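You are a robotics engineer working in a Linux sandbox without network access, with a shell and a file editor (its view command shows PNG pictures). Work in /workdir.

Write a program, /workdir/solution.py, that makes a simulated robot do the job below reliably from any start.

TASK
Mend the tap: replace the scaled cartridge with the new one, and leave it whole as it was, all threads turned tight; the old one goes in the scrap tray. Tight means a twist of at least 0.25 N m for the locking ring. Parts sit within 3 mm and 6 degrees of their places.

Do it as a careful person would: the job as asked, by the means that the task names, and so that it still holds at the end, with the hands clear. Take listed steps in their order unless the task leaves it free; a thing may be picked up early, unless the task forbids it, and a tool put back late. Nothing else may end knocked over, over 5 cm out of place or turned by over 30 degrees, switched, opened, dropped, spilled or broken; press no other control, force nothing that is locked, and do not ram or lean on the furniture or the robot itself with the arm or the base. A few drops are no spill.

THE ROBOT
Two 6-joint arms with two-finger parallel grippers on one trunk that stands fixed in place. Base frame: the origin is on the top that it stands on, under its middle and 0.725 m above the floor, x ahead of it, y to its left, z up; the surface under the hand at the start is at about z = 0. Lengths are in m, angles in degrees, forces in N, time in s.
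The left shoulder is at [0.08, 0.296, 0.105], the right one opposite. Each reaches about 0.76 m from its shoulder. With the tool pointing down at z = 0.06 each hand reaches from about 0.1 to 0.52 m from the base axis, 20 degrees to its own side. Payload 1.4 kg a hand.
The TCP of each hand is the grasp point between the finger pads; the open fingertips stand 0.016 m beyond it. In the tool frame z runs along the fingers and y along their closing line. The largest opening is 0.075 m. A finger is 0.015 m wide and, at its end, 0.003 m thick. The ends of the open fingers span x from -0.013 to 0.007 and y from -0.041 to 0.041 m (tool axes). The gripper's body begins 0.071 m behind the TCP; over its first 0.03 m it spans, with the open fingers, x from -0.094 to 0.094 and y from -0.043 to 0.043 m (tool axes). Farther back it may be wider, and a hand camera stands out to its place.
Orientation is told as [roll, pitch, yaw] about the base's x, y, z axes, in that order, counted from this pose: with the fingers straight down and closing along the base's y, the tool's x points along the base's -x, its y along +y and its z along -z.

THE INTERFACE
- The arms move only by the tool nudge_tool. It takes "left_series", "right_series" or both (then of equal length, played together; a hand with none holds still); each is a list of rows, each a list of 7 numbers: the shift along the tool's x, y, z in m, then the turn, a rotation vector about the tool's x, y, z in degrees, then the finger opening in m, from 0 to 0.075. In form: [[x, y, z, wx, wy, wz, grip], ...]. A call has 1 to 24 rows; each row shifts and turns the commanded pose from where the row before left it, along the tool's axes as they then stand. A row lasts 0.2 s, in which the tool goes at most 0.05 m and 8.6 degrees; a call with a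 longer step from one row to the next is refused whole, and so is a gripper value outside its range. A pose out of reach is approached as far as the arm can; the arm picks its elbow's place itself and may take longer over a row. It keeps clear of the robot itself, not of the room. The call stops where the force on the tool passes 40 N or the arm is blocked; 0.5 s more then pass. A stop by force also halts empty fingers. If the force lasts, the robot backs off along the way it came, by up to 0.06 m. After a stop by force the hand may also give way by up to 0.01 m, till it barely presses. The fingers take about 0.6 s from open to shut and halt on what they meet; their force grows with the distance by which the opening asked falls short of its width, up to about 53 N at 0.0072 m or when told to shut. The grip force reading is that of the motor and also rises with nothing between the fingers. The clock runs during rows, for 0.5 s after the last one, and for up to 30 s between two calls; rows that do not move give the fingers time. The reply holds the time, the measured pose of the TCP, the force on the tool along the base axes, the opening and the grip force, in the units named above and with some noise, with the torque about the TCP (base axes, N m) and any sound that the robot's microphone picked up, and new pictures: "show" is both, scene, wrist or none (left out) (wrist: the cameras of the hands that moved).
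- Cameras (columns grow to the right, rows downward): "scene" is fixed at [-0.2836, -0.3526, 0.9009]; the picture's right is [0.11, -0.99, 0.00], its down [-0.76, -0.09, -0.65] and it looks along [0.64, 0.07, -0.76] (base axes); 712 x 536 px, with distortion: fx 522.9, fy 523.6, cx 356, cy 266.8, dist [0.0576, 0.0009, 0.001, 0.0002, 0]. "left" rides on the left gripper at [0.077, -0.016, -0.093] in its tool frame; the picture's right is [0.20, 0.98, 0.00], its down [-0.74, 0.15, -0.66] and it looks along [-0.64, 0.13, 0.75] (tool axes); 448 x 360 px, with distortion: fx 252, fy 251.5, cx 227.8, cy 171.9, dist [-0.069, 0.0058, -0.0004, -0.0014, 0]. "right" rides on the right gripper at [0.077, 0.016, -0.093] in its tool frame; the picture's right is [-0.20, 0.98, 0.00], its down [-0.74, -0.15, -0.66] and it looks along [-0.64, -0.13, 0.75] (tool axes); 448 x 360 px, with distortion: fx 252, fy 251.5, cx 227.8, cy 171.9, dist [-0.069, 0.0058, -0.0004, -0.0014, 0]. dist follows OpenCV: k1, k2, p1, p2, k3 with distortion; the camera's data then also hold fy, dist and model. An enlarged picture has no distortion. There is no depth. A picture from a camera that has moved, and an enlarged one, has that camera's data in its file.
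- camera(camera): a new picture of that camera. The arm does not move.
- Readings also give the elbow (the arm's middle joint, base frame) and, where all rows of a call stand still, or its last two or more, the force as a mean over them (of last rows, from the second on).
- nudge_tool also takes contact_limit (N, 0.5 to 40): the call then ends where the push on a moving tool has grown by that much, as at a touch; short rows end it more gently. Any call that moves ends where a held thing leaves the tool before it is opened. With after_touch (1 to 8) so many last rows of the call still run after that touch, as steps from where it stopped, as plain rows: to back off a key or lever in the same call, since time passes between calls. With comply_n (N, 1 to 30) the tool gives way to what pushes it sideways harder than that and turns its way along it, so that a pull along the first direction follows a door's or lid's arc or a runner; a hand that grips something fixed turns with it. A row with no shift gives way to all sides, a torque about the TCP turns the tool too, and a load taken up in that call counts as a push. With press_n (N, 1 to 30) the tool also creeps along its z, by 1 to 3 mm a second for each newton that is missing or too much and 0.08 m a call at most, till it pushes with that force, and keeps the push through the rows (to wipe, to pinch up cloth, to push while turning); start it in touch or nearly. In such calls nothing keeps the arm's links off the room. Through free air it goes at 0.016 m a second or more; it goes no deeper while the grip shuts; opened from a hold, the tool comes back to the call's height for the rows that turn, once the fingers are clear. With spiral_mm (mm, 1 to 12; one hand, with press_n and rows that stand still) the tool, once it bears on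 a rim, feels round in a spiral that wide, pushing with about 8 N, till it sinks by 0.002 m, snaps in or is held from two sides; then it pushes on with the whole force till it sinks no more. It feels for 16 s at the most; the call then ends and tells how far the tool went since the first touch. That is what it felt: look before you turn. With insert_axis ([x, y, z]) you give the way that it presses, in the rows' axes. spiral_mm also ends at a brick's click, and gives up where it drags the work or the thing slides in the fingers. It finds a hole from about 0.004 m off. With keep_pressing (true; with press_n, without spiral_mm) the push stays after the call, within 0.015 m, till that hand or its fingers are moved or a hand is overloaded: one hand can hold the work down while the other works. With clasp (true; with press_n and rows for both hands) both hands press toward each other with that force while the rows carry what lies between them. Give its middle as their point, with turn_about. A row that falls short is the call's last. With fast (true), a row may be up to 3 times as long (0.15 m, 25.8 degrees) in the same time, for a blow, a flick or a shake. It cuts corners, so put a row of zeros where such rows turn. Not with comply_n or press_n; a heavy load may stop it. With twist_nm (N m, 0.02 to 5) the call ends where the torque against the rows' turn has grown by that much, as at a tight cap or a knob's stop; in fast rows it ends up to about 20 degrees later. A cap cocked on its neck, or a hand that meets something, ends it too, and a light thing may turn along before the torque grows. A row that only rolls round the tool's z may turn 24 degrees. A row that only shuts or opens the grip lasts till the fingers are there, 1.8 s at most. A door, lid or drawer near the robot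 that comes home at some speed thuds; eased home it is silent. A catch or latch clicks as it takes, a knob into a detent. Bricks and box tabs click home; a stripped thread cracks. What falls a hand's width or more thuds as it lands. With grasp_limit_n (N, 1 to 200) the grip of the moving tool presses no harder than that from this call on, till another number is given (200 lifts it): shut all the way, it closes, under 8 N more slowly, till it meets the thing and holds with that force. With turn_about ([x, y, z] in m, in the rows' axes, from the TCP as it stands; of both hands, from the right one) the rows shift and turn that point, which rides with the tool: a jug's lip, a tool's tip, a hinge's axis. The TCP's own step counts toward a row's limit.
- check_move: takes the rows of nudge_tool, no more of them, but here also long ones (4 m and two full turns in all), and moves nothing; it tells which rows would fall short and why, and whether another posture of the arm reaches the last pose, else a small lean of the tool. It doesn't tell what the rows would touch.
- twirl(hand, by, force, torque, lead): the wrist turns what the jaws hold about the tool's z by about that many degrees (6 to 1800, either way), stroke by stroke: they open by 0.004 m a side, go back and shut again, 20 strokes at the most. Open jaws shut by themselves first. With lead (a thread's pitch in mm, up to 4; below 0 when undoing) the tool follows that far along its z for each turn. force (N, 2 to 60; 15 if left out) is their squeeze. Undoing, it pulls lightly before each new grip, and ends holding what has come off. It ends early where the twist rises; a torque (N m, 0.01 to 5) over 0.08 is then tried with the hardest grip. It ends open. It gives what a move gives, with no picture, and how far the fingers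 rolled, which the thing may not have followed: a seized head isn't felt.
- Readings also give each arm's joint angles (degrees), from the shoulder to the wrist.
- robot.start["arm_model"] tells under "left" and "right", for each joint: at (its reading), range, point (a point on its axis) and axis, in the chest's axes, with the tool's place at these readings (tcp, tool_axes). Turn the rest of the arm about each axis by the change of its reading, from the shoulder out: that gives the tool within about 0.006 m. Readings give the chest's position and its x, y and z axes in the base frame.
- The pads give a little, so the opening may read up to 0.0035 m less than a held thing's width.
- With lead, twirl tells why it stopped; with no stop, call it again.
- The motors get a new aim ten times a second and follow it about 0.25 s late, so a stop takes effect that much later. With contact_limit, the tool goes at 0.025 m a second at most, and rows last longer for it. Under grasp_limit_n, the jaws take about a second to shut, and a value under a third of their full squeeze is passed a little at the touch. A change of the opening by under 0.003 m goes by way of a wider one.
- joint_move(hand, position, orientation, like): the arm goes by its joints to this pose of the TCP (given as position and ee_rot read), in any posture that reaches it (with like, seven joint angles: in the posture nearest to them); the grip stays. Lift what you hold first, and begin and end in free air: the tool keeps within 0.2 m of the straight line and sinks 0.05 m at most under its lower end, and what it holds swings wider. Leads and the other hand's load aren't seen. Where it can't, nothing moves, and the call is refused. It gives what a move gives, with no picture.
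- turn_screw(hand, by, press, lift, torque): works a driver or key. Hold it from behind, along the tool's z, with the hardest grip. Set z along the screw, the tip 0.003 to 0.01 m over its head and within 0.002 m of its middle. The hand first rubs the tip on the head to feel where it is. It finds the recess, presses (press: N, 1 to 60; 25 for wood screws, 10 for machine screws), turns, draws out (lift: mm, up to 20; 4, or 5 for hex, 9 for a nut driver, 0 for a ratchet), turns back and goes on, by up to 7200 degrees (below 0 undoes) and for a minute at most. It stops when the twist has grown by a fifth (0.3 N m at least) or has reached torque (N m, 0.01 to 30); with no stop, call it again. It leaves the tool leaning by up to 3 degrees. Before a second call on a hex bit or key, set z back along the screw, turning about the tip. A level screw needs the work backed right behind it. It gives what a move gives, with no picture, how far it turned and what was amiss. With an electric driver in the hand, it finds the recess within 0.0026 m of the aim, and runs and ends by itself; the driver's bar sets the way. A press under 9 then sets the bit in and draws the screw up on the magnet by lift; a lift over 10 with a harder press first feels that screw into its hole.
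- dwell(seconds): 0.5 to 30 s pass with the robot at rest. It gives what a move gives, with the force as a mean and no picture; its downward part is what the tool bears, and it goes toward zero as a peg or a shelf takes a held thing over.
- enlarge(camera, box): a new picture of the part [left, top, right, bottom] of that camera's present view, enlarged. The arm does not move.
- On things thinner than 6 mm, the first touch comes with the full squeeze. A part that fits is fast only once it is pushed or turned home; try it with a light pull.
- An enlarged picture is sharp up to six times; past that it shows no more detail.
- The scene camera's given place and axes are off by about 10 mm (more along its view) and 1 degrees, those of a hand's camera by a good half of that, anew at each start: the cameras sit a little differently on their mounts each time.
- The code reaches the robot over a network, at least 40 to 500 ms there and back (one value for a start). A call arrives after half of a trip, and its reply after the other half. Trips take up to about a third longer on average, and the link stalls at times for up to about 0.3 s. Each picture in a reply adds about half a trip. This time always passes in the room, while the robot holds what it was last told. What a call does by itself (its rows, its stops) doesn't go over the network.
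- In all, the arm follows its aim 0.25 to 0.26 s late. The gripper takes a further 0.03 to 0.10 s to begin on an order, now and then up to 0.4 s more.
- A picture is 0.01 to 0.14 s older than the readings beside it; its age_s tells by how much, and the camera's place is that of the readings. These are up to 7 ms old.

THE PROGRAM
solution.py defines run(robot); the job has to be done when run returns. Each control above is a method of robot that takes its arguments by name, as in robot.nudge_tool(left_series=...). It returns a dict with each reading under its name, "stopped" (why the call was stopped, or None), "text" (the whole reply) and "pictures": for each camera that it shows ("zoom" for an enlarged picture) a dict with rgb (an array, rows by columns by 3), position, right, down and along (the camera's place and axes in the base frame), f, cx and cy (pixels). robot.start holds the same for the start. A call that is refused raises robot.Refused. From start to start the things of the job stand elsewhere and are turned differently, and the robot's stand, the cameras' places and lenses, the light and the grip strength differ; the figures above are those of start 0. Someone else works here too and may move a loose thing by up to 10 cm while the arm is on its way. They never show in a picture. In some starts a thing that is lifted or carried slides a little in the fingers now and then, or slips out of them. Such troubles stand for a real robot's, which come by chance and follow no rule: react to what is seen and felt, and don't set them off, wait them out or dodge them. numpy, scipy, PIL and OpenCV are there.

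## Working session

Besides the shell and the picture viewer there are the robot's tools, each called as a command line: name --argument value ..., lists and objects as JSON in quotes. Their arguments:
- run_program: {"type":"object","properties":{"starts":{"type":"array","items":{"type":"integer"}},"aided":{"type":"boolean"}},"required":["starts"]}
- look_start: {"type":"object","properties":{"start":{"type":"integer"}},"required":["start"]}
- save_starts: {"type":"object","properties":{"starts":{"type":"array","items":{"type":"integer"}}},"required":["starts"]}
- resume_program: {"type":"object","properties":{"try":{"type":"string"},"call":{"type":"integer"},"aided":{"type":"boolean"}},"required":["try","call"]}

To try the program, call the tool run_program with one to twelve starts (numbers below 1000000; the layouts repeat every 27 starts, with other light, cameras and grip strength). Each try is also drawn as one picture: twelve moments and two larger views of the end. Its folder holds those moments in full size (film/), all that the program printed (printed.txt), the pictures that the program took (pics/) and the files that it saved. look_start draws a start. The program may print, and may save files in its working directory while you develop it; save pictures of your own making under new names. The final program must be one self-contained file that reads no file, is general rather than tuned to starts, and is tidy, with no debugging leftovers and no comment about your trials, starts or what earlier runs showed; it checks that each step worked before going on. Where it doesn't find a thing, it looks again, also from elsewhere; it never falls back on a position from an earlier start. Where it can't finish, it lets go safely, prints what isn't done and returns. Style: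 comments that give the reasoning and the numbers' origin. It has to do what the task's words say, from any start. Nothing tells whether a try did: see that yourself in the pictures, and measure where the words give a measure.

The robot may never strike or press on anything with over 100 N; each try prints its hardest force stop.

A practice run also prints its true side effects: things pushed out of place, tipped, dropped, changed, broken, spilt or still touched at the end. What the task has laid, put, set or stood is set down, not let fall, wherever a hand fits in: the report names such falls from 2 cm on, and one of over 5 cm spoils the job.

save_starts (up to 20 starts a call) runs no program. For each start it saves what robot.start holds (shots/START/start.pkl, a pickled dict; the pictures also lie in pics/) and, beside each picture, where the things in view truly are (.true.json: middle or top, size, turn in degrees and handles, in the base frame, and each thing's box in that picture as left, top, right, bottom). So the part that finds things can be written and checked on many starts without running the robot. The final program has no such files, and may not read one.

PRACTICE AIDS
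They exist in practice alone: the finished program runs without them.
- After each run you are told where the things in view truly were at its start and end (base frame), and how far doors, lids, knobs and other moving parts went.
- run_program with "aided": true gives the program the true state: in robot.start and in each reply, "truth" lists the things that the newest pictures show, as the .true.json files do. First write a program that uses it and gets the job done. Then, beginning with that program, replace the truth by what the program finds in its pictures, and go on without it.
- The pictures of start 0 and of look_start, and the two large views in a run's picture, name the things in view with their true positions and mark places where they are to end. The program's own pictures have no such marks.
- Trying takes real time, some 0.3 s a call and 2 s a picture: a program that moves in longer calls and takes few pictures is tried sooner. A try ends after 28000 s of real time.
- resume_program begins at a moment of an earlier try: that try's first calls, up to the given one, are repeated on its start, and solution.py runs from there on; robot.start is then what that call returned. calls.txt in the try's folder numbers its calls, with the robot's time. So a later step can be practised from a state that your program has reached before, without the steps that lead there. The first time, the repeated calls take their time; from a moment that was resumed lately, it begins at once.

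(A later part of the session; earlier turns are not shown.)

```bash
cd /workdir; cat dev/s2_fit.py
```

```text
# ---------------------------------------------------------------------------- outlines
# An outline is a function of the camera's place, in the thing's own frame, and gives a list
# of Edges. Its sizes are in millimetres.

class Edges:
    """Points on an edge, with the edge's direction and its outward side at each."""

    def __init__(self, points, along, outward, kind, seen=True):
        self.points, self.kind = points, kind
        self.along = np.broadcast_to(along, points.shape)
        self.outward = np.broadcast_to(outward, points.shape)
        self.seen = np.broadcast_to(seen, len(points)).copy()


def corner(eye, points, out, face, kind, bevel=0.0, sharp=False):
    """Where an upright wall meets a level face that looks up (1) or down (-1).

    A sharp corner shows if either of the two is in sight. Any other one shows only against
    the background, where the rays graze it.
    """
    along, diagonal = np.cross(UP, out), out + face * UP
    rays = eye - points + bevel * diagonal
    normals = unit(np.cross(rays, along))
    normals *= np.sign((normals * diagonal).sum(1))[:, None]
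    wall, lid = (rays * out).sum(1) > 0, rays[:, 2] * face > 0
    return Edges(eye - rays + bevel * normals, along, normals, kind, wall | lid if sharp else wall ^ lid)


def side(eye, start, end, low, high, bevel, kind, count):
    """The upper and the lower edge of a slab's side, which runs anticlockwise from start to end."""
    points = np.linspace([*start, 0], [*end, 0], count + 2)[1:-1]
    out = np.cross(unit(points[-1] - points[0]), UP)
    return [corner(eye, points + UP * z, out, face, kind, bevel) for z, face in ((low, -1), (high, 1))]


def rim(eye, radius, z, face, kind, count, bevel=0.0, sharp=False, at=(0, 0)):
    """The upper (1) or lower (-1) rim of an upright cylinder."""
    out = compass(count)
    return corner(eye, out * radius + [*at, z], out, face, kind, bevel, sharp)


def circle(eye, radius, z, face, kind, count, at=(0, 0)):
    """A circle on a level face: a hole, a dot or the foot of a neck."""
    out = compass(count)
    return Edges(out * radius + [*at, z], np.cross(UP, out), out, kind, (eye[2] - z) * face > 0)


def flanks(eye, radius, low, high, kind, count):
    """The two straight edges of an upright cylinder."""
    distance = length(eye[:2])
    angle = np.arctan2(eye[1], eye[0]) + np.arccos(min(1, radius / distance)) * np.repeat([-1, 1], count)
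    out = np.stack([np.cos(angle), np.sin(angle), 0 * angle], 1)
    heights = np.tile(np.linspace(low, high, count), 2)
    return Edges(out * radius + np.outer(heights, UP), UP, out, kind, distance > radius)


def behind_post(edges, eye, radius, low, high):
    """Mark as unseen what an upright cylinder on the axis hides."""
    for edge in edges:
        points, ray = edge.points, eye - edge.points
        span = np.sort((np.array([low, high]) - points[:, 2:]) / (ray[:, 2:] + 1e-9), 1)
        first, last = np.maximum(span[:, 0], 0), np.minimum(span[:, 1], 1)
        nearest = -(points[:, :2] * ray[:, :2]).sum(1) / (length(ray[:, :2]) ** 2 + 1e-9)
        gap = length((points + np.clip(nearest, first, last)[:, None] * ray)[:, :2])
        edge.seen &= (first >= last) | (gap > radius)
    return edges


def behind_box(edges, eye, low, high):
    """Mark as unseen what a box with these corners hides."""
    for edge in edges:
        span = np.sort((np.array([low, high])[:, None] - edge.points) / (eye - edge.points + 1e-9), 0)
        edge.seen &= np.maximum(span[0].max(1), 0) >= np.minimum(span[1].min(1), 1)
    return edges


def placed(outline, eye, pose):
    """The edges of a thing that has this pose on another."""
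    axes, at = pose[:3, :3], place(pose) / MM
    return [Edges(edge.points @ axes.T + at, edge.along @ axes.T, edge.outward @ axes.T, edge.kind, edge.seen)
            for edge in outline((eye - at) @ axes)]


def stem_outline(eye):
    return [flanks(eye, 4.42, 48, 63, "any", 6), rim(eye, 4.42, 65.8, 1, "any", 16, 2.5)]


def neck_outline(eye):
    neck = [rim(eye, 12, 46, 1, "bright", 32, 1.1), flanks(eye, 12, 41, 44, "bright", 2)]
    return behind_post(neck, eye, 5.5, 46.1, 67) + behind_post(stem_outline(eye), eye, 11.5, 36, 45.5)


def cartridge_outline(eye, body, collar, foot):
    edges = [rim(eye, 17.5, foot, -1, body, 48), flanks(eye, 17.5, 9, 33, body, 10),
             rim(eye, 17.5, 35.4, 1, body, 48, 1.1), circle(eye, 12, 35.4, 1, collar, 32)]
    behind_post(behind_post(edges, eye, 11.9, 35.5, 47), eye, 5.5, 46, 67)
    return edges + behind_post(neck_outline(eye), eye, 17.5, 0, 35)


def new_cartridge_outline(eye):
    return cartridge_outline(eye, "blue", "not blue", 7.35)  # the blue begins over a white foot


def old_cartridge_outline(eye):
    return cartridge_outline(eye, "any", "bright", 0)


def ring_outline(eye):
    return [rim(eye, 25, 26, 1, "any", 64, sharp=True), rim(eye, 25, 0, -1, "any", 64, sharp=True),
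            flanks(eye, 25, 2, 23, "any", 6), circle(eye, 13, 26, 1, "any", 40), circle(eye, 21.5, 0, -1, "any", 40)]


def dome_outline(eye):
    return [rim(eye, 28.5, 33.15, 1, "any", 64, 4.15), rim(eye, 28.5, 0, -1, "any", 64, sharp=True),
            flanks(eye, 28.5, 2, 29, "any", 6), circle(eye, 12.96, 35.4, 1, "any", 40), circle(eye, 26, 0, -1, "any", 40)]


def handle_outline(eye):
    """The hub, the lever along -y, and the blue and the red dot on it."""
    hub = [rim(eye, 21.35, 24.8, 1, "any", 64, 1.5), rim(eye, 22, 0, -1, "any", 32, sharp=True)]
    edges = behind_box(hub, eye, (-13, -79, 16), (13, -14, 26))
    corners = [(-10.8, -26), (-10.8, -77.85), (10.8, -77.85), (10.8, -26)]
    for start, end, count in zip(corners, corners[1:], (14, 6, 14)):
        edges += behind_post(side(eye, start, end, 17.3, 25.5, 3, "any", count), eye, 22, 0, 25)
    return edges + [circle(eye, 3, 25.9, 1, kind, 16, (x, -62.85)) for x, kind in ((5, "blue"), (-5, "red"))]


def plate_outline(eye):
    """The blue plate, its two lugs along x and their bolts, as far as the tap's body leaves them in view."""
    edges = []
    for sign in (1, -1):
        for start, end, top, count in (((45, -45), (45, -14), 6, 10), ((45, 14), (45, 45), 6, 10),
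                                       ((45, 45), (-45, 45), 6, 30), ((49, -12.15), (67.45, -12.15), 3.8, 7),
                                       ((67.45, -12.15), (67.45, 12.15), 3.8, 8), ((67.45, 12.15), (49, 12.15), 3.8, 7)):
            edges += side(eye, sign * np.array(start), sign * np.array(end), 0, top, 1.3, "blue", count)
        edges.append(rim(eye, 4.5, 6.8, 1, "bright", 12, at=(sign * 57.3, 0)))
    behind_box(edges, eye, (-43, -43, 0), (43, 43, 6))
    behind_box(edges, eye, (-19, -103, 18), (19, 0, 54))  # the spout
    return behind_post(edges, eye, 32, 0, 62)


# One finger, going round from its inner root over the tip to its outer root; y counts from the pad.
FINGER = np.array([[-26.2, 0.4, -10.5], [-5.1, -0.1, 13.4], [5.6, 0.2, 14.2],
                   [6.5, 2.6, 13.9], [6.6, 7.5, -13.5], [6.7, 19.9, -43.6]])


def fingers_outline(eye, opening):
    edges = []
    for sign in (-1, 1):
        corners = (FINGER + [0, opening / MM / 2, 0]) * [1, sign, 1]
        for start, end, count in zip(corners, corners[1:], (14, 5, 2, 10, 10)):
            points, along = np.linspace(start, end, count + 2)[1:-1], unit(end - start)
            edges.append(Edges(points, along, unit(-sign * np.cross(points - eye, along)), "dark"))
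    return edges


def finger_points(opening):
    """The corners of the two fingers up to their roots, in the tool's frame."""
    corners = np.vstack([FINGER, [[7, 35, -70], [-40, 0, -45]]]) * MM + [0, opening / 2, 0]
    return corners, corners * [1, -1, 1]


BODY = np.array([[x, y, z] for x in np.linspace(-0.094, 0.094, 7) for y in (-0.043, 0, 0.043)
                 for z in (-0.071, -0.101)])  # the gripper's, as the robot's description gives it


def hand_points(opening):
    """Points on the fingers and on the gripper's body, in the tool's frame."""
    fingers = finger_points(opening)
    midway = [(corners + np.roll(corners, 1, 0))[[1, 4, 5]] / 2 for corners in fingers]
    return np.vstack([*fingers, *midway, BODY])


# ---------------------------------------------------------------------------- fitting

def project(view, outline, pose):
    """For each kind of edge: its points that are in sight, their pixels and their outward normals."""
    edges = outline(apply(inverse(pose), view.eye) / MM)
    for kind in sorted({edge.kind for edge in edges if edge.seen.any()}):
        points, along, outward = (MM * np.concatenate([getattr(edge, name)[edge.seen] for edge in edges
                                                       if edge.kind == kind])
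                                  for name in ("points", "along", "outward"))
        pixels, ahead, outside = (view.pixels(apply(pose, points + 0.1 * step)) for step in (0, along, outward))
        normals = unit(ahead - pixels + 1e-9)[:, ::-1] * [1, -1]
        yield kind, points, pixels, normals * np.sign((normals * (outside - pixels)).sum(1))[:, None]


def nearest_rise(image, pixels, normals, reach):
    """How far along each normal the image rises most, near ones preferred, and how steeply."""
    steps = np.arange(-np.ceil(reach) - 4, np.ceil(reach) + 5)
    lines = pixels[:, None] + steps[None, :, None] * normals[:, None]
    across = (normals[:, ::-1] * [1, -1])[:, None]
    profile = sum(sample(image, lines + k * across) for k in (-1.5, 0, 1.5)) / 3
    slope = ndimage.gaussian_filter1d(profile, 1.0, axis=1, order=1)
    if slope.ndim == 3:
        slope = length(slope)
    worth = slope * np.exp(-0.5 * (steps / (1.2 * reach)) ** 2) * (np.abs(steps) <= reach)
    worth *= slope >= ndimage.maximum_filter1d(slope, 3, axis=1)
    line, best = np.arange(len(pixels)), np.clip(np.argmax(worth, 1), 1, len(steps) - 2)
    before, peak, after = (slope[line, best + k] for k in (-1, 0, 1))
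    between = np.clip(0.5 * (before - after) / np.minimum(before - 2 * peak + after, -1e-6), -1, 1)
    return steps[best] + between, worth[line, best]


def slide(view, outline, pose, offsets, cell):
    """How well an outline matches the picture at each of these offsets."""
    blur = max(1, round(0.6 * cell * view.scale(place(pose))))
    score, count = np.zeros(len(offsets)), 0
    for kind, points, pixels, normals in project(view, outline, pose):
        if kind == "any":
            x, y = normals.T
            normals = np.stack([x * x - y * y, 2 * x * y], 1)
        field = sample(view.edge_field(kind, blur), view.pixels(apply(pose, points) + offsets[:, None]))
        score += np.minimum((field * normals).sum(2), 1).sum(1)
        count += len(points)
    return score / np.sqrt(count + 1)


def fit(view, outline, guess, play, reach=0.005, pivot=None):
    """Move an outline onto the edges in a picture.

    play is how far the guess may be off along and about the axes of the pivot (its own, if
    none is given). Returns the pose, and which share and number of the points in sight lie
    on an edge of the picture.
    """
    pivot = guess if pivot is None else pivot
    play, change = np.array(play, float), np.zeros(6)
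    scale = view.scale(place(guess))

    def posed(change):
        step = change * play
        return pivot @ shift(*step[:3]) @ turn(*step[3:]) @ inverse(pivot) @ guess

    def misses(change):
        return ((view.pixels(apply(posed(change), points)) - targets) * normals).sum(1)

    for search in np.clip(np.geomspace(reach, 0.0007, 6) * scale, 1.5, 60):
        found = []
        for kind, points, pixels, normals in project(view, outline, posed(change)):
            offset, slope = nearest_rise(view.contrast(kind), pixels, normals, search)
            # The cameras' grain gives slopes of up to 1.5 grey levels a pixel.
            weight = np.clip((slope - 1.5) / 3, 0, 1)
            keep = view.shows(pixels, 3)
            found.append([item[keep] for item in (points, pixels + offset[:, None] * normals, normals, weight)])
        points, targets, normals, weights = (np.concatenate(item) for item in zip(*found))
        if len(points) < 12:
            return guess, 0.0, 0
        for tolerance in np.maximum(0.5, search * np.array([0.6, 0.6, 0.25, 0.25, 0.25])):
            miss = misses(change)
            slopes = np.stack([(misses(change + 1e-3 * axis) - miss) / 1e-3 for axis in np.eye(6)], 1)
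            # Wrong edges fade out; neighbouring points err alike, so four count as one.
            weight = weights / (1 + (miss / tolerance) ** 2) ** 2 / tolerance ** 2 / 4
            change -= np.linalg.solve(slopes.T @ (weight[:, None] * slopes) + np.eye(6),
                                      slopes.T @ (weight * miss) + change)
    matched = (np.abs(misses(change)) < max(0.7, 0.0003 * scale)) & (weights > 0)
    return posed(change), matched.mean(), matched.sum()


def merit(result):
    """Of two fits the better one has the larger share of its points on edges, and more of them."""
    _, share, count = result
    return share ** 2 * count


def seek(view, outline, guesses, spans, play, axes=np.eye(4), cell=0.002):
    """Slide each guess through a box with these axes, fit from the best places, and return the best fit."""
    offsets = lattice(spans, cell) @ axes[:3, :3].T
    scores, fits = np.array([slide(view, outline, guess, offsets, cell) for guess in guesses]), []
    while len(fits) < 6 and np.isfinite(scores).any():  # mirror images in the chrome make false optima
        which, where = np.unravel_index(np.argmax(scores), scores.shape)
        scores[which, length(offsets - offsets[where]) < 1.5 * cell] = -np.inf
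        pose = shift(*offsets[where]) @ guesses[which]
        fits.append(fit(view, outline, pose, play, 1.5 * cell, frame(axes[:3, :3], place(pose))))
    return max(fits, key=merit)


# ---------------------------------------------------------------------------- the parts

def around(pose, radius, height):
    """Points on a cylinder that stands at this pose."""
    foot = compass(24) * radius
    return apply(pose, np.vstack([foot, foot + UP * height]))


def swing(hold):
    """The angle from the fingers to the held part's axis; 0 when it is held from straight above."""
    return np.copysign(180 - tilt(hold), hold[0, 2])


def endwise(hold):
    """Whether the fingers close on the part's foot and top, and not on its sides."""
    return abs(hold[1, 2]) > 0.7


class Part:
    """A part of the tap. Its frame is at the middle of its foot; sizes are given in millimetres.

    posts: upright cylinders (y, radius, low, high) that together hold it, the gripped one first.
    grip: the TCP's height over the foot, such that the fingertips, 16 mm lower, stay clear of
    the table, the spout and the thread. seat: the foot's height on the tap. entry: the foot's height
    where the part begins to be guided. falls: the tilts at which it can lie when toppled.
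    covers: cylinders (radius, low, high) that hide or confuse its edges when it is on the tap.
    """

    def __init__(self, name, outline, posts, grip, seat, entry, falls, covers):
        self.name, self.outline, self.falls, self.covers = name, outline, falls, covers
        self.grip, self.seat, self.entry = grip * MM, seat * MM, entry * MM
        self.blocks = [around(shift(0, y, low), radius, high - low) for y, radius, low, high in np.array(posts) * MM]
        self.points, self.middle = np.vstack(self.blocks), self.blocks[0].mean(0)
        self.radius, self.height = posts[0][1] * MM, self.points[:, 2].max()

    def width(self, hold):
        return self.height if endwise(hold) else 2 * self.radius

    def seated_outline(self, eye):
        edges = self.outline(eye)
        for cover in self.covers:
            behind_post(edges, eye, *cover)
        return edges

    def resting(self, turned, spot):
        """The pose in which the part, turned so, rests on the table with its middle over a spot."""
        lowest = apply(turned, self.points)[:, 2].min()
        return shift(*spot - [*apply(turned, self.middle)[:2], lowest]) @ turned

    def turns(self, tilts):
        """The ways in which it can be turned at these tilts, as far as they look different."""
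        if self is not HANDLE:
            return [turn(z=yaw) @ turn(y=angle) for angle in tilts for yaw in range(0, 360, 15 if angle == 90 else 360)]
        # On its side the handle rolls 8 degrees, until the lever's edge lies on the table too.
        return [turn(z=yaw) @ turn(y=angle) @ turn(z=8 * np.sin(np.radians(angle)))
                for angle in tilts for yaw in range(0, 360, 6)]


CARTRIDGE = dict(posts=[(0, 17.5, 0, 36), (0, 12, 36, 46), (0, 4.5, 46, 66)], grip=41, seat=42, entry=62,
                 falls=[90], covers=[(22, -50, 20)])
OLD = Part("scaled cartridge", old_cartridge_outline, **CARTRIDGE)
NEW = Part("new cartridge", new_cartridge_outline, **CARTRIDGE)
RING = Part("locking ring", ring_outline, [(0, 25, 0, 26)], grip=22, seat=53.8, entry=67,
            falls=[90, 180], covers=[(12.5, 0, 34), (5.5, 0, 54)])
DOME = Part("cover dome", dome_outline, [(0, 28.5, 0, 36)], grip=24, seat=52.8, entry=82,
            falls=[90, 180], covers=[(29.5, -50, 1), (13.5, 0, 36), (5.5, 0, 56)])
HANDLE = Part("handle", handle_outline, [(0, 22, 0, 26)] + [(y, 14, 16, 26) for y in (-33, -50, -67)],
              grip=22, seat=89, entry=108, falls=[90, -90, 180], covers=[])


def tap_outline(stack, doubtful=None):
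    """The outline of the tap with parts on it at these poses; a doubtful one only hides."""
    def outline(eye):
        edges = plate_outline(eye)
        if DOME not in stack:
            edges.append(circle(eye, 28, 52, 1, "brass", 64))
            behind_post(edges, eye, 22, 53, 63)  # the thread
        for part, pose in stack.items():
            behind_post(edges, eye, part.radius / MM + 2, pose[2, 3] / MM, (pose[2, 3] + part.height) / MM + 2)
        if HANDLE in stack:
            behind_box(edges, eye, (-14, -81, 104), (14, 0, 117))
        # A feature high on the axis pins down the tilt far better than the flat plate does.
        top = HANDLE if HANDLE in stack else next(iter(stack), doubtful)
        if top is not doubtful:
            shown = handle_outline if top is HANDLE else stem_outline if RING in stack else neck_outline
            edges += placed(shown, eye, stack[top])
        return edges
    return outline


# ---------------------------------------------------------------------------- searching

def peaks(score, spacing, least, count):
    """The cells of the highest local maxima."""
    cells = np.argwhere((score >= ndimage.maximum_filter(score, spacing)) & (score > least))
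    return [tuple(cell) for cell in sorted(cells, key=lambda cell: -score[tuple(cell)])[:count]]


TABLE_CELL = 0.005
TABLE = grid((0.25, 0), 0.85, TABLE_CELL)  # all that the arms can reach


def blue_spots(view):
    """Places on the table with something blue. The leaflet's drawings have no wood round them."""
    blue, wood = (view.from_above(view.colour(name), TABLE + UP * 0.01) for name in ("blue", "wood"))
    blue, wood = ndimage.gaussian_filter(blue, 2.0), ndimage.uniform_filter(wood, 25)
    return [TABLE[cell] for cell in peaks(blue * (wood > 0.15), 9, 0.12, 5)]


def odd_spots(view):
    """Places with a small patch that is unlike the table or the tray round it."""
    ground = np.maximum(view.colour("wood"), view.colour("red"))
    odd, ground = (view.from_above(image, TABLE + UP * 0.02) for image in (1 - ground, ground))
    patch = ndimage.gaussian_filter(odd, 2.0) - ndimage.uniform_filter(odd, 19)
    return [TABLE[cell] for cell in peaks(patch * (ndimage.uniform_filter(ground, 19) > 0.4), 9, 0.1, 30)]


def guess_tap(view, near):
    """Where about this place the plate's shape best matches the blue; it may be half a turn off."""
    cell = 0.002
    area = grid(near, 0.16, cell, 0.005)
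    image = view.from_above(view.colour("blue") - 0.5 * view.colour("wood"), area).astype(np.float32)
    spots = grid((0, 0), 0.084, cell).reshape(-1, 3)
    best = (-np.inf, None)
    for yaw in range(0, 360, 6):
        local = apply(turn(z=-yaw), spots) / MM
        x, y = np.abs(local[:, :2]).T
        outside = np.minimum(np.maximum(x - 45, y - 45), np.maximum(x - 67, y - 12))
        # Chrome mirrors both blue and wood, so what lies behind the tap tells nothing.
        marks = [Edges(local + UP * 5, UP, UP, "blue", outside < 14)]
        eye = apply(turn(z=-yaw), view.eye - near) / MM
        behind_box(behind_post(marks, eye, 29, 0, 110), eye, (-15, -100, 20), (15, 0, 116))
        pattern = (np.where(outside < 0, 1, -0.5) * marks[0].seen).reshape(-1, int(len(spots) ** 0.5))
        score = cv2.matchTemplate(image, pattern.astype(np.float32), cv2.TM_CCORR) / np.abs(pattern).sum() ** 0.5
        row, column = np.array(np.unravel_index(np.argmax(score), score.shape)) + len(pattern) // 2
        if score.max() > best[0]:
            best = (score.max(), shift(*area[row, column, :2]) @ turn(z=yaw))
    return best[1]


def measure_tap(view, guess, stack):
    """Fit the whole tap to a rough guess. Returns its pose, or None if the picture does not bear it out."""
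    fits = []
    for flip in (0, 180):  # the plate is alike both ways round: the handle decides
        guesses = [guess @ turn(z=flip + yaw) for yaw in (-8, 0, 8)]
        pose = seek(view, tap_outline(stack, HANDLE), guesses, (0.018, 0.018, 0), [0.012] * 3 + [3, 3, 6], cell=0.003)[0]
        fits.append(fit(view, tap_outline(stack), pose, [0.004] * 3 + [1.5] * 3, 0.004))
    support = [count - count * (1 / share - 1) if count else 0 for _, share, count in fits]  # hits less misses
    pose, share, count = fits[np.argmax(support)]
    return pose if share > 0.5 and count > 50 and np.ptp(support) > 20 else None


def has_colour(view, part, pose):
    """Tell the parts of like shape apart: only the ring is brass and only the new cartridge blue."""
    inside = np.vstack([part.middle + (part.blocks[0] - part.middle) * size for size in (0.6, 0.85)])
    name, owner = ("blue", NEW) if part in (OLD, NEW) else ("brass", RING)
    return (sample(view.colour(name), view.pixels(apply(pose, inside))[None]).mean() > 0.25) == (part is owner)


def measure_loose(view, part, spot, level):
    """Fit a part that stands or lies on the table within 3 cm of a spot. Returns its pose or None."""
    def best(tilts, play):
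        guesses = [part.resting(level @ turned, spot) for turned in part.turns(tilts)]
        return seek(view, part.outline, guesses, (0.03, 0.03, 0), [0.008] * 3 + play, level, 0.003)

    found = best([0], [2.5, 2.5, 4])
    if found[1] < 0.8:
        toppled = best(part.falls, [2.5, 2.5, 8])
        found = toppled if merit(toppled) > 1.3 * merit(found) else found
    pose, share, count = found
    return pose if share > 0.5 and count > 35 and has_colour(view, part, pose) else None


def measure_tray(view):
    """The middle of the largest red patch with wood beside it, and which share of the tray that is."""
    area = TABLE + UP * 0.015
    red, wood = (view.from_above(view.colour(name), area) > 0.5 for name in ("red", "wood"))
    beside_wood = ndimage.uniform_filter(wood * 1.0, 9) > 0.3
    labels, count = ndimage.label(ndimage.binary_propagation(red & beside_wood, mask=ndimage.binary_closing(red)))
    if not count:
        return None, 0.0
    patch = area[labels == 1 + np.argmax(np.bincount(labels.ravel())[1:])][:, :2].astype(np.float32)
    middle, _, _ = cv2.minAreaRect(patch)
    return np.array([*middle, 0.0]), cv2.contourArea(cv2.convexHull(patch)) / (0.13 * 0.11)
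```

```bash
cd /workdir; cat dev/s3_arm.py; cat dev/hook.py
```

```text
# ---------------------------------------------------------------------------- the robot

WIDE_OPEN = 0.075
HIGH = 0.165  # the TCP's height on the way: a held part passes 25 mm over whatever stands on the table


class Camera:
    """One of the robot's cameras."""

    def __init__(self, robot, name):
        self.robot, self.name = robot, name
        self.wide = View(robot.start["pictures"][name])

    def shoot(self, box=None):
        """A new picture; with a box, an enlarged one of that part of the view."""
        if box is None:
            return View(self.robot.camera(camera=self.name)["pictures"][self.name])
        reply = self.robot.enlarge(camera=self.name, box=[int(round(edge)) for edge in box])
        return View(reply["pictures"]["zoom"], self.wide.wood)

    def look(self):
        self.wide = self.shoot()
        return self.wide

    def level(self, point):
        """How a thing that stands upright at a point is turned, by this camera's readings."""
        return np.eye(4)

    def levelled(self):
        """The last wide picture, with the camera's pose righted as far as its error is known."""
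        return self.wide

    def zoom(self, points):
        """An enlarged picture that holds these points, as far as the camera sees them."""
        size = self.wide.size
        pixels = np.clip(self.wide.pixels(points), 0, size)
        low, high = pixels.min(0), pixels.max(0)
        half = size / 2 * np.clip(((high - low) / size).max(), 1 / 6, 1)  # sharp up to six times
        middle = np.clip((low + high) / 2, half, size - half)
        return self.shoot([*(middle - half), *(middle + half)])


class Arm(Camera):
    """An arm with its hand and the camera on it."""

    def __init__(self, robot, name):
        super().__init__(robot, name)
        self.reply = robot.start
        self.opening = WIDE_OPEN  # as ordered
        self.held = None          # the part between the fingers,
        self.hold = None          # its pose in the tool's frame,
        self.grasped = None       # and the opening at which they met it
        self.snaps = 0            # how many snaps were heard while this arm moved
        self.inward = 1 if name == "right" else -1  # the sense of a swing toward the other arm
        self.read_pose()
        self.sag = np.zeros(3)    # the tilt of what is upright, by the readings at a bearing of 0
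        self.mount = self.given_mount = inverse(self.pose) @ self.wide.pose  # the camera's pose on the tool
        self.calibrated = False
        model, joints = robot.start["arm_model"][name], [0, 1, 3, 4, 5, 6]  # the third one is a dummy
        chest = np.array(robot.start["chest position"])
        self.rest, self.limits = np.array(model["at"])[joints], np.array(model["range"])[joints]
        self.pivots, self.axes = np.array(model["point"])[joints] + chest, unit(np.array(model["axis"])[joints])
        self.rest_pose = frame(Rotation.from_matrix(np.array(model["tool_axes"]).T).as_matrix(), model["tcp"] + chest)
        self.base = self.pivots[0] * [1, 1, 0]

    # ---- seeing

    def read_pose(self):
        axes = Rotation.from_euler("xyz", self.reply[self.name + "_ee_rot"], degrees=True).as_matrix()
        self.pose = frame(axes @ HANGING, self.reply[self.name + "_position"])

    @property
    def width(self):
        return self.reply[self.name + "_opening"]

    @property
    def idle(self):
        """Whether the arm has not moved yet."""
        return self.reply is self.robot.start

    def shoot(self, box=None):
        for _ in range(3):
            view = super().shoot(box)
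            if length(angles(inverse(view.pose) @ self.pose @ self.given_mount)) < 0.7:
                break
            self.play([self.row()] * 3)  # it has moved since the last reading: a stretched arm sways for a while
        view.pose = self.pose @ self.mount
        if self.calibrated:
            for finger in finger_points(self.width):
                view.hide(apply(self.pose, finger))
        return view

    def zoom(self, points):
        self.wide.pose = self.pose @ self.mount
        return super().zoom(points)

    def note_level(self, upright):
        """Learn the arm's sag from the measured pose of an upright thing. It swings round with the arm."""
        self.sag = apply(turn(z=-heading(place(upright) - self.base)), np.degrees(np.cross(UP, upright[:3, 2])))

    def level(self, point):
        return turn(*apply(turn(z=heading(point - self.base)), self.sag))

    def levelled(self):
        view = copy(self.wide)
        view.pose = about(place(self.pose), inverse(self.level(place(self.pose)))) @ view.pose
        return view

    def mask_held(self, view):
        if self.held:
            for block in self.held.blocks:
                view.hide(apply(self.pose @ self.hold, block))
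        return view

    def calibrate(self):
        """Find where the camera truly sits, some 6 mm off its given place, from the open fingers."""
        if self.calibrated:
            return
        view = self.shoot([100, 90, 348, 290])  # where the fingers show
        view.pose = self.given_mount

        def outline(eye):
            return fingers_outline(eye, self.width)

        guesses = [shift(*view.pose[:3, 2] * depth) for depth in np.arange(-4, 5) * 0.007]
        tool, share, _ = seek(view, outline, guesses, (0.016, 0.016, 0), [0.004, 0.004, 0.006, 0.6, 0.6, 0.6], view.pose)
        if share > 0.75:
            self.mount, self.calibrated = inverse(tool) @ self.given_mount, True

    # ---- reach

    def reaches(self, pose):
        """Whether the joints can take this pose with 2 degrees to spare, by damped Newton steps."""
        joints = self.rest.astype(float)
        joints[[0, 5]] = self.polar(pose)[[0, 5]] * [self.inward, -self.inward]  # the arms are mirror images
        for _ in range(30):
            chain, pivots, axes = np.eye(4), [], []
            for pivot, axis, angle in zip(self.pivots, self.axes, joints - self.rest):
                pivots.append(apply(chain, pivot))
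                axes.append(chain[:3, :3] @ axis)
                chain = chain @ about(pivot, turn(*axis * angle))
            tool = chain @ self.rest_pose
            error = np.r_[place(pose) - place(tool), 0.2 * np.radians(angles(pose @ inverse(tool)))]
            if length(error) < 1e-4:
                return bool(np.all((joints > self.limits[:, 0] + 2) & (joints < self.limits[:, 1] - 2)))
            slopes = np.hstack([np.cross(axes, place(tool) - pivots), 0.2 * np.array(axes)])
            step = np.degrees(np.linalg.solve(slopes @ slopes.T + 1e-5 * np.eye(6), slopes @ error))
            joints += step * min(1, 20 / np.abs(step).max())
        return False

    def polar(self, pose):
        """Bearing, radius and height from the arm's base; then outward lean, side lean and roll."""
        offset = place(pose) - self.base
        bearing = heading(offset)
        axes = (turn(z=-bearing) @ pose)[:3, :3] @ HANGING
        pitch, lean, roll = Rotation.from_matrix(axes).as_euler("YXZ", degrees=True)
        return np.array([bearing, length(offset[:2]), offset[2], -pitch, lean, roll])

    def from_polar(self, bearing, radius, z, outward, lean=0.0, roll=0.0):
        return (shift(*self.base) @ turn(z=bearing) @ shift(radius, 0, z)
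                @ turn(y=-outward) @ turn(x=lean) @ turn(z=roll) @ frame(HANGING))

    def leaned(self, pose, point=None):
        """The pose, leaned outward about a point as little as brings it in reach: pointing
        straight down, the hand gets no higher than 0.16 and no farther than 0.45."""
        point = place(pose) if point is None else point
        axis = np.cross(unit((place(pose) - self.base) * [1, 1, 0]), UP)
        for angle in [0, 1, 2, 3, *range(5, 60, 3)]:
            tried = about(point, turn(*axis * angle)) @ pose
            if self.reaches(tried):
                return tried
        return pose

    def above(self, pose):
        """The pose at the height of travel over another."""
        bearing, radius, z, outward, _, roll = self.polar(pose)
        return self.leaned(self.from_polar(bearing, radius, max(z, HIGH), max(outward, 10), 0, roll))

    def route(self, start, goal):
        """Poses that lead up, in, round, out and down."""
        first, last = self.polar(self.above(start)), self.polar(self.above(goal))
        inner = min(first, last, key=lambda end: end[1])[1:5]
        if abs(last[0] - first[0]) > 15 or abs(last[5] - first[5]) > 40:
            inner = [np.clip(inner[0], 0.18, 0.25), HIGH, 12, 0]  # farther out, a swing could brush the leaflet
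        stations = [self.polar(start), first, *(np.r_[end[0], inner, end[5]] for end in (first, last)),
                    last, self.polar(goal)]
        poses = []
        for a, b in zip(stations, stations[1:]):
            pace = (np.abs(b - a) / [8, 0.04, 0.04, 8, 8, 8]).max()
            pace = max(pace, abs(b[0] + b[5] - a[0] - a[5]) / 8)
            poses += [self.from_polar(*step) for step in np.linspace(a, b, int(pace + 0.9) + 1)[1:]]
        return poses

    def free(self, poses):
        """Whether the robot would let the hand follow these poses without meeting its own body."""
        kept = [pose for k, pose in enumerate(poses) if k % 3 == 0 or k >= len(poses) - 10][-24:]
        try:
            return "short" not in self.robot.check_move(**{self.name + "_series": self.rows(kept, 9, 999)})["text"]
        except self.robot.Refused:
            return False

    # ---- moving

    def rows(self, poses, step, spin):
        """Rows that lead from the present pose through these, in steps of at most this size."""
        rows, now = [], self.pose
        for pose in poses:
            origin, change = now, inverse(now) @ pose
            count = max(1, int(np.ceil(max(length(place(change)) / step, length(angles(change)) / spin))))
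            for share in np.arange(1, count + 1) / count:
                then = origin @ shift(*place(change) * share) @ turn(*angles(change) * share)
                rows.append(self.row(*place(inverse(now) @ then), *angles(inverse(now) @ then)))
                now = then
        return rows

    def row(self, x=0, y=0, z=0, wx=0, wy=0, wz=0):
        return [float(value) for value in (x, y, z, wx, wy, wz, self.opening)]

    def play(self, rows, **options):
        """Run rows. Returns whether a limit given among the options stopped them."""
        for first in range(0, len(rows), 24):
            self.reply = self.robot.nudge_tool(**{self.name + "_series": rows[first:first + 24]}, **options)
            self.read_pose()
            self.snaps += "snap" in self.reply["text"]
            # The pads give 3.5 mm at most.
            if self.held and (abs(self.width - self.grasped) > 0.004 or "left the tool" in self.reply["text"]):
                raise Trouble(f"the {self.held.name} slipped")
            if self.reply["stopped"]:
                if "contact_limit" in options or "twist_nm" in options:
                    return True
                raise Trouble(f"the {self.name} hand was stopped: {self.reply['stopped']}")
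        return False

    def move(self, poses, step=0.045, **options):
        return self.play(self.rows(poses, step, 8.5), **options)

    def settle(self, goal, tolerance=0.001, tries=3, step=0.02):
        """Go to a pose; whether that took a move. Friction leaves the hand short, so order the rest anew."""
        for done in range(tries):
            miss = inverse(self.pose) @ goal
            if length(place(miss)) < tolerance and length(angles(miss)) < 800 * tolerance:
                return done > 0
            self.move([goal], step)
        return True

    def rise(self, step, point, pace=0.008):
        """Go up by a step: straight at first, then leaning about a point as far as the reach requires."""
        goal = self.leaned(shift(*step) @ self.pose, point + step)
        self.move([shift(*step * 0.6) @ self.pose, goal], pace)
        self.settle(goal, 0.005, 1)

    def travel(self, goal):
        self.move(self.route(self.pose, goal) or [goal])
        if length(place(self.pose) - place(goal)) > 0.025:
            self.move([goal])
        if length(place(self.pose) - place(goal)) > 0.025:
            raise Trouble(f"the {self.name} hand cannot get to where it is needed")

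    def press(self, direction, depth, force):
        """Go along a direction until the hand stalls against something; whether it did."""
        line, stalled = self.pose, False
        while not stalled and (place(self.pose) - place(line)) @ direction < depth:
            before = place(self.pose) @ direction
            ahead = before - place(line) @ direction + (force + 10) * MM  # the arm gives about 1 mm a newton
            self.move([shift(*direction * ahead) @ line], 0.004, contact_limit=force)
            # A stop alone proves nothing, for the joints' friction shows in the force too.
            stalled = place(self.pose) @ direction - before < 0.0012
        return stalled

    def open(self, opening):
        self.held, self.opening = None, min(opening, WIDE_OPEN)
        self.play([self.row()])

    def close(self, part, pose, force=30):
        """Shut the fingers on a part that stands at this pose."""
        hold = inverse(self.pose) @ pose
        self.opening = 0.0
        self.play([self.row()], grasp_limit_n=force)
        if abs(self.width - part.width(hold) + 0.001) > 0.004:
            self.open(part.width(hold) + 0.016)
            raise Trouble(f"the fingers did not close on the {part.name}")
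        # The pads centre the part between them and turn it square to them.
        axis = hold[:3, 2]
        hold = turn(*np.degrees(np.cross(axis, unit(axis * ([0, 1, 0] if endwise(hold) else [1, 0, 1]))))) @ hold
        self.held, self.hold, self.grasped = part, shift(y=-apply(hold, part.middle)[1]) @ hold, self.width

    def still_holds(self, least):
        """After a slip, let the fingers close on what is left; whether that is at least this wide."""
        part, self.held = self.held, None
        self.play([self.row()] * 5)
        if self.width > least:
            self.held, self.grasped = part, self.width
        return self.held is not None


# ======================= development hooks (not in the final file)
import pickle as _pk, time as _tm, re as _re, traceback as _tb, builtins as _bi, functools as _ft
np.set_printoptions(precision=1, suppress=True, linewidth=250)
_log = open("log.txt", "w"); _FITS = []; _VIEWS = []; _S = dict(depth=0, t=0.0, job=None, n=0)
def _say(*a): _log.write("%6.1f %s%s\n" % (_S["t"], " " * _S["depth"], " ".join(map(str, a)))); _log.flush()
def print(*a): _say("PRINT", *a); _bi.print("%.0f" % _S["t"], *a)
def _eul(T): return Rotation.from_matrix(T[:3, :3]).as_euler("xyz", degrees=True)
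def _show(x):
    if isinstance(x, np.ndarray) and x.shape == (4, 4): return f"<{place(x) * 1000}{_eul(x)}>"
    if isinstance(x, np.ndarray) and x.size <= 3: return str(x * 1000)
    if isinstance(x, (Part, Camera)): return x.name
    if isinstance(x, (list, tuple)): return "(" + ",".join(_show(i) for i in x[:4]) + ")"
    if isinstance(x, (float, np.floating)): return "%.4g" % x
    return str(x) if isinstance(x, (int, bool, str, np.integer, np.bool_, type(None))) else "."
class _Robot:
    def __init__(s, r): s._r = r; s.start = r.start; s.Refused = r.Refused; s.last = {}
    def __getattr__(s, name):
        def call(**k):
            r = getattr(s._r, name)(**k); _S["n"] += 1; _S["t"] = r.get("time", _S["t"])
            if name == "nudge_tool":
                h = "left" if "left_series" in k else "right"; rows = np.array(k[h + "_series"])
                ex = [l for l in r["text"].split("\n") if not l.startswith(("left", "right", "time", "chest"))]
                _say(f"#{_S['n']} {h[0]} {len(rows)}r d={rows[:, :3].sum(0) * 1000} w={rows[:, 3:6].sum(0)} g={rows[-1, 6] * 1000:.0f}", {a: b for a, b in k.items() if "series" not in a} or "",
                     f"-> p={np.array(r[h + '_position']) * 1000} e={r[h + '_ee_rot']} F={r[h + '_wrist_force']} Tz={r[h + '_ft_torque'][2]} o={r[h + '_opening'] * 1000:.1f}", *[e[:150] for e in ex])
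            elif name == "check_move":
                if "short" in r["text"]: _say(f"#{_S['n']} check", r["text"][:130])
            elif name in ("camera", "enlarge"):
                T = r.get("truth"); s.last = {t["name"]: t for t in (T if isinstance(T, list) else T["things"])} if T else {}
                _S["truth"] = s.last
            else: _say(f"#{_S['n']}", name, k, r["text"][-200:])
            return r
        return call
def _trace(cls, names):
    for name in names:
        if not hasattr(cls, name): continue
        def wrap(f, name):
            @_ft.wraps(f)
            def g(self, *a, **k):
                _say(name.upper(), *map(_show, a)); _S["depth"] += 1; _S.setdefault("stack", []).append(name)
                try: out = f(self, *a, **k)
                finally: _S["depth"] -= 1; _S["stack"].pop()
                if out is not None and not isinstance(out, View): _say("=", _show(out))
                return out
            return g
        setattr(cls, name, wrap(getattr(cls, name), name))
_trace(Job, [n for n, f in vars(Job).items() if callable(f) and n not in ("__init__", "look", "look_round", "righted", "at_tap", "nearest_arm", "obstacles", "holds", "stances", "plate_in_view", "clear_height", "foot_height", "work", "roll", "pose_of", "place_of", "upward", "coaxial", "make_way", "insist")])
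_trace(Arm, ["calibrate", "press"])
_vinit = View.__init__
def _vi(self, picture, wood=None): _vinit(self, picture, wood); self.picture = picture; self.id = -1
View.__init__ = _vi
def _shot(cls):
    f = cls.shoot
    def g(self, box=None):
        v = f(self, box)
        if cls is Camera and isinstance(self, Arm): return v
        v.id = len(_VIEWS); j = _S["job"]
        _VIEWS.append(dict(pic={k: (cv2.imencode(".jpg", x, [cv2.IMWRITE_JPEG_QUALITY, 96, cv2.IMWRITE_JPEG_SAMPLING_FACTOR, cv2.IMWRITE_JPEG_SAMPLING_FACTOR_444])[1] if k == "rgb" else x) for k, x in v.picture.items()}, pose=v.pose, wood=v.wood, cam=self.name, n=_S["n"], t=_S["t"], where=list(_S.get("stack", [])), truth=_S.get("truth"),
                       stack={p.name: T for p, T in j.stack.items()} if j else None, held=getattr(getattr(self, "held", None), "name", None), hold=getattr(self, "hold", None), tap=j.tap if j else None, sag=getattr(self, "sag", None),
                       width=getattr(self, "width", None), mount=getattr(self, "mount", np.eye(4))))
        return v
    cls.shoot = g
_shot(Camera); _shot(Arm)
_fit = fit; _seek = seek
def _note(tag, view, outline, guess, out):
    d = inverse(guess) @ out[0]
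    _say(f"{tag} v{view.id} {outline.__name__[:-8]} {out[1]:.2f}/{out[2]} moved {place(d) * 1000}{angles(d)} -> {_show(out[0])}")
    _FITS.append(dict(v=view.id, name=outline.__name__, guess=guess, pose=out[0], share=out[1], count=out[2], where=list(_S.get("stack", [])), px=[p[2].astype(np.float16) for p in project(view, outline, out[0])]))
def fit(view, outline, guess, *a, **k):
    out = _fit(view, outline, guess, *a, **k)
    if not _S.get("seeking"): _note("fit", view, outline, guess, out)
    return out
def seek(view, outline, guesses, *a, **k):
    _S["seeking"] = True
    try: out = _seek(view, outline, guesses, *a, **k)
    finally: _S["seeking"] = False
    _note("seek", view, outline, guesses[0], out)
    return out
_init = Job.__init__
def _ini(self, robot): _init(self, robot); _S["job"] = self
Job.__init__ = _ini
import os as _os, json as _js
_TEST = _js.load(open("/workdir/dev/test.json")) if _os.path.exists("/workdir/dev/test.json") else {}
_pick = Job.pick_up
def _pk_up(self, arm, part, hold):
    _pick(self, arm, part, hold)
    rng = _S.setdefault("rng", np.random.default_rng(int(self.scene.robot.start["pictures"]["scene"]["rgb"].sum())))
    todo = _S.setdefault("drops", [n for n in _TEST.get("drop", []) if rng.random() < _TEST.get("p", 1)])
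    if part.name not in todo: return
    todo.remove(part.name)
    spot = self.free_spot([arm], part, []); b, r = arm.polar(shift(*spot))[:2]
    if rng.random() < _TEST.get("natural", .5):
        rows = arm.rows(arm.route(arm.pose, arm.above(arm.from_polar(b, r, HIGH, 10))), 0.045, 8.5); k = int(rng.integers(0, max(1, len(rows) - 2)))
        for row in rows[k:]: row[6] = 0.07
        print("TEST natural drop", part.name, k, len(rows)); arm.play(rows + rows[-1:] * 0 + [[0.] * 6 + [0.07]])
    else:
        roll = rng.choice([-90, 90, 0] if part is HANDLE else [0, 0, 45]); out = rng.uniform(55, 80); z = rng.uniform(.075, .11)
        arm.travel(arm.from_polar(b, max(r, .3), HIGH, 12, 0, roll)); arm.move([arm.from_polar(b, max(r, .3) + .02, HIGH, out, 0, roll), arm.from_polar(b, max(r, .3) + .02, z, out, 0, roll)])
        print("TEST tilted drop", part.name, roll, round(out), round(z, 3)); held = arm.held; arm.held = None
        arm.play([[0.] * 6 + [0.075], [0., 0, -.04, 0, 0, 0, .075]]); arm.opening = .075; arm.move([arm.from_polar(b, max(r, .3), HIGH, out, 0, roll), arm.from_polar(b, max(r, .3), HIGH, 12, 0, roll)])
        arm.opening = 0.; arm.held = held; raise Trouble("test drop " + part.name)
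Job.pick_up = _pk_up
_run = run
def run(robot):
    try: _run(_Robot(robot))
    except Exception:
        _say("CRASH"); _say(_tb.format_exc()); _bi.print(_tb.format_exc()[-900:])
    finally:
        _pk.dump(dict(views=_VIEWS, fits=_FITS), open("log.pkl", "wb"))
```

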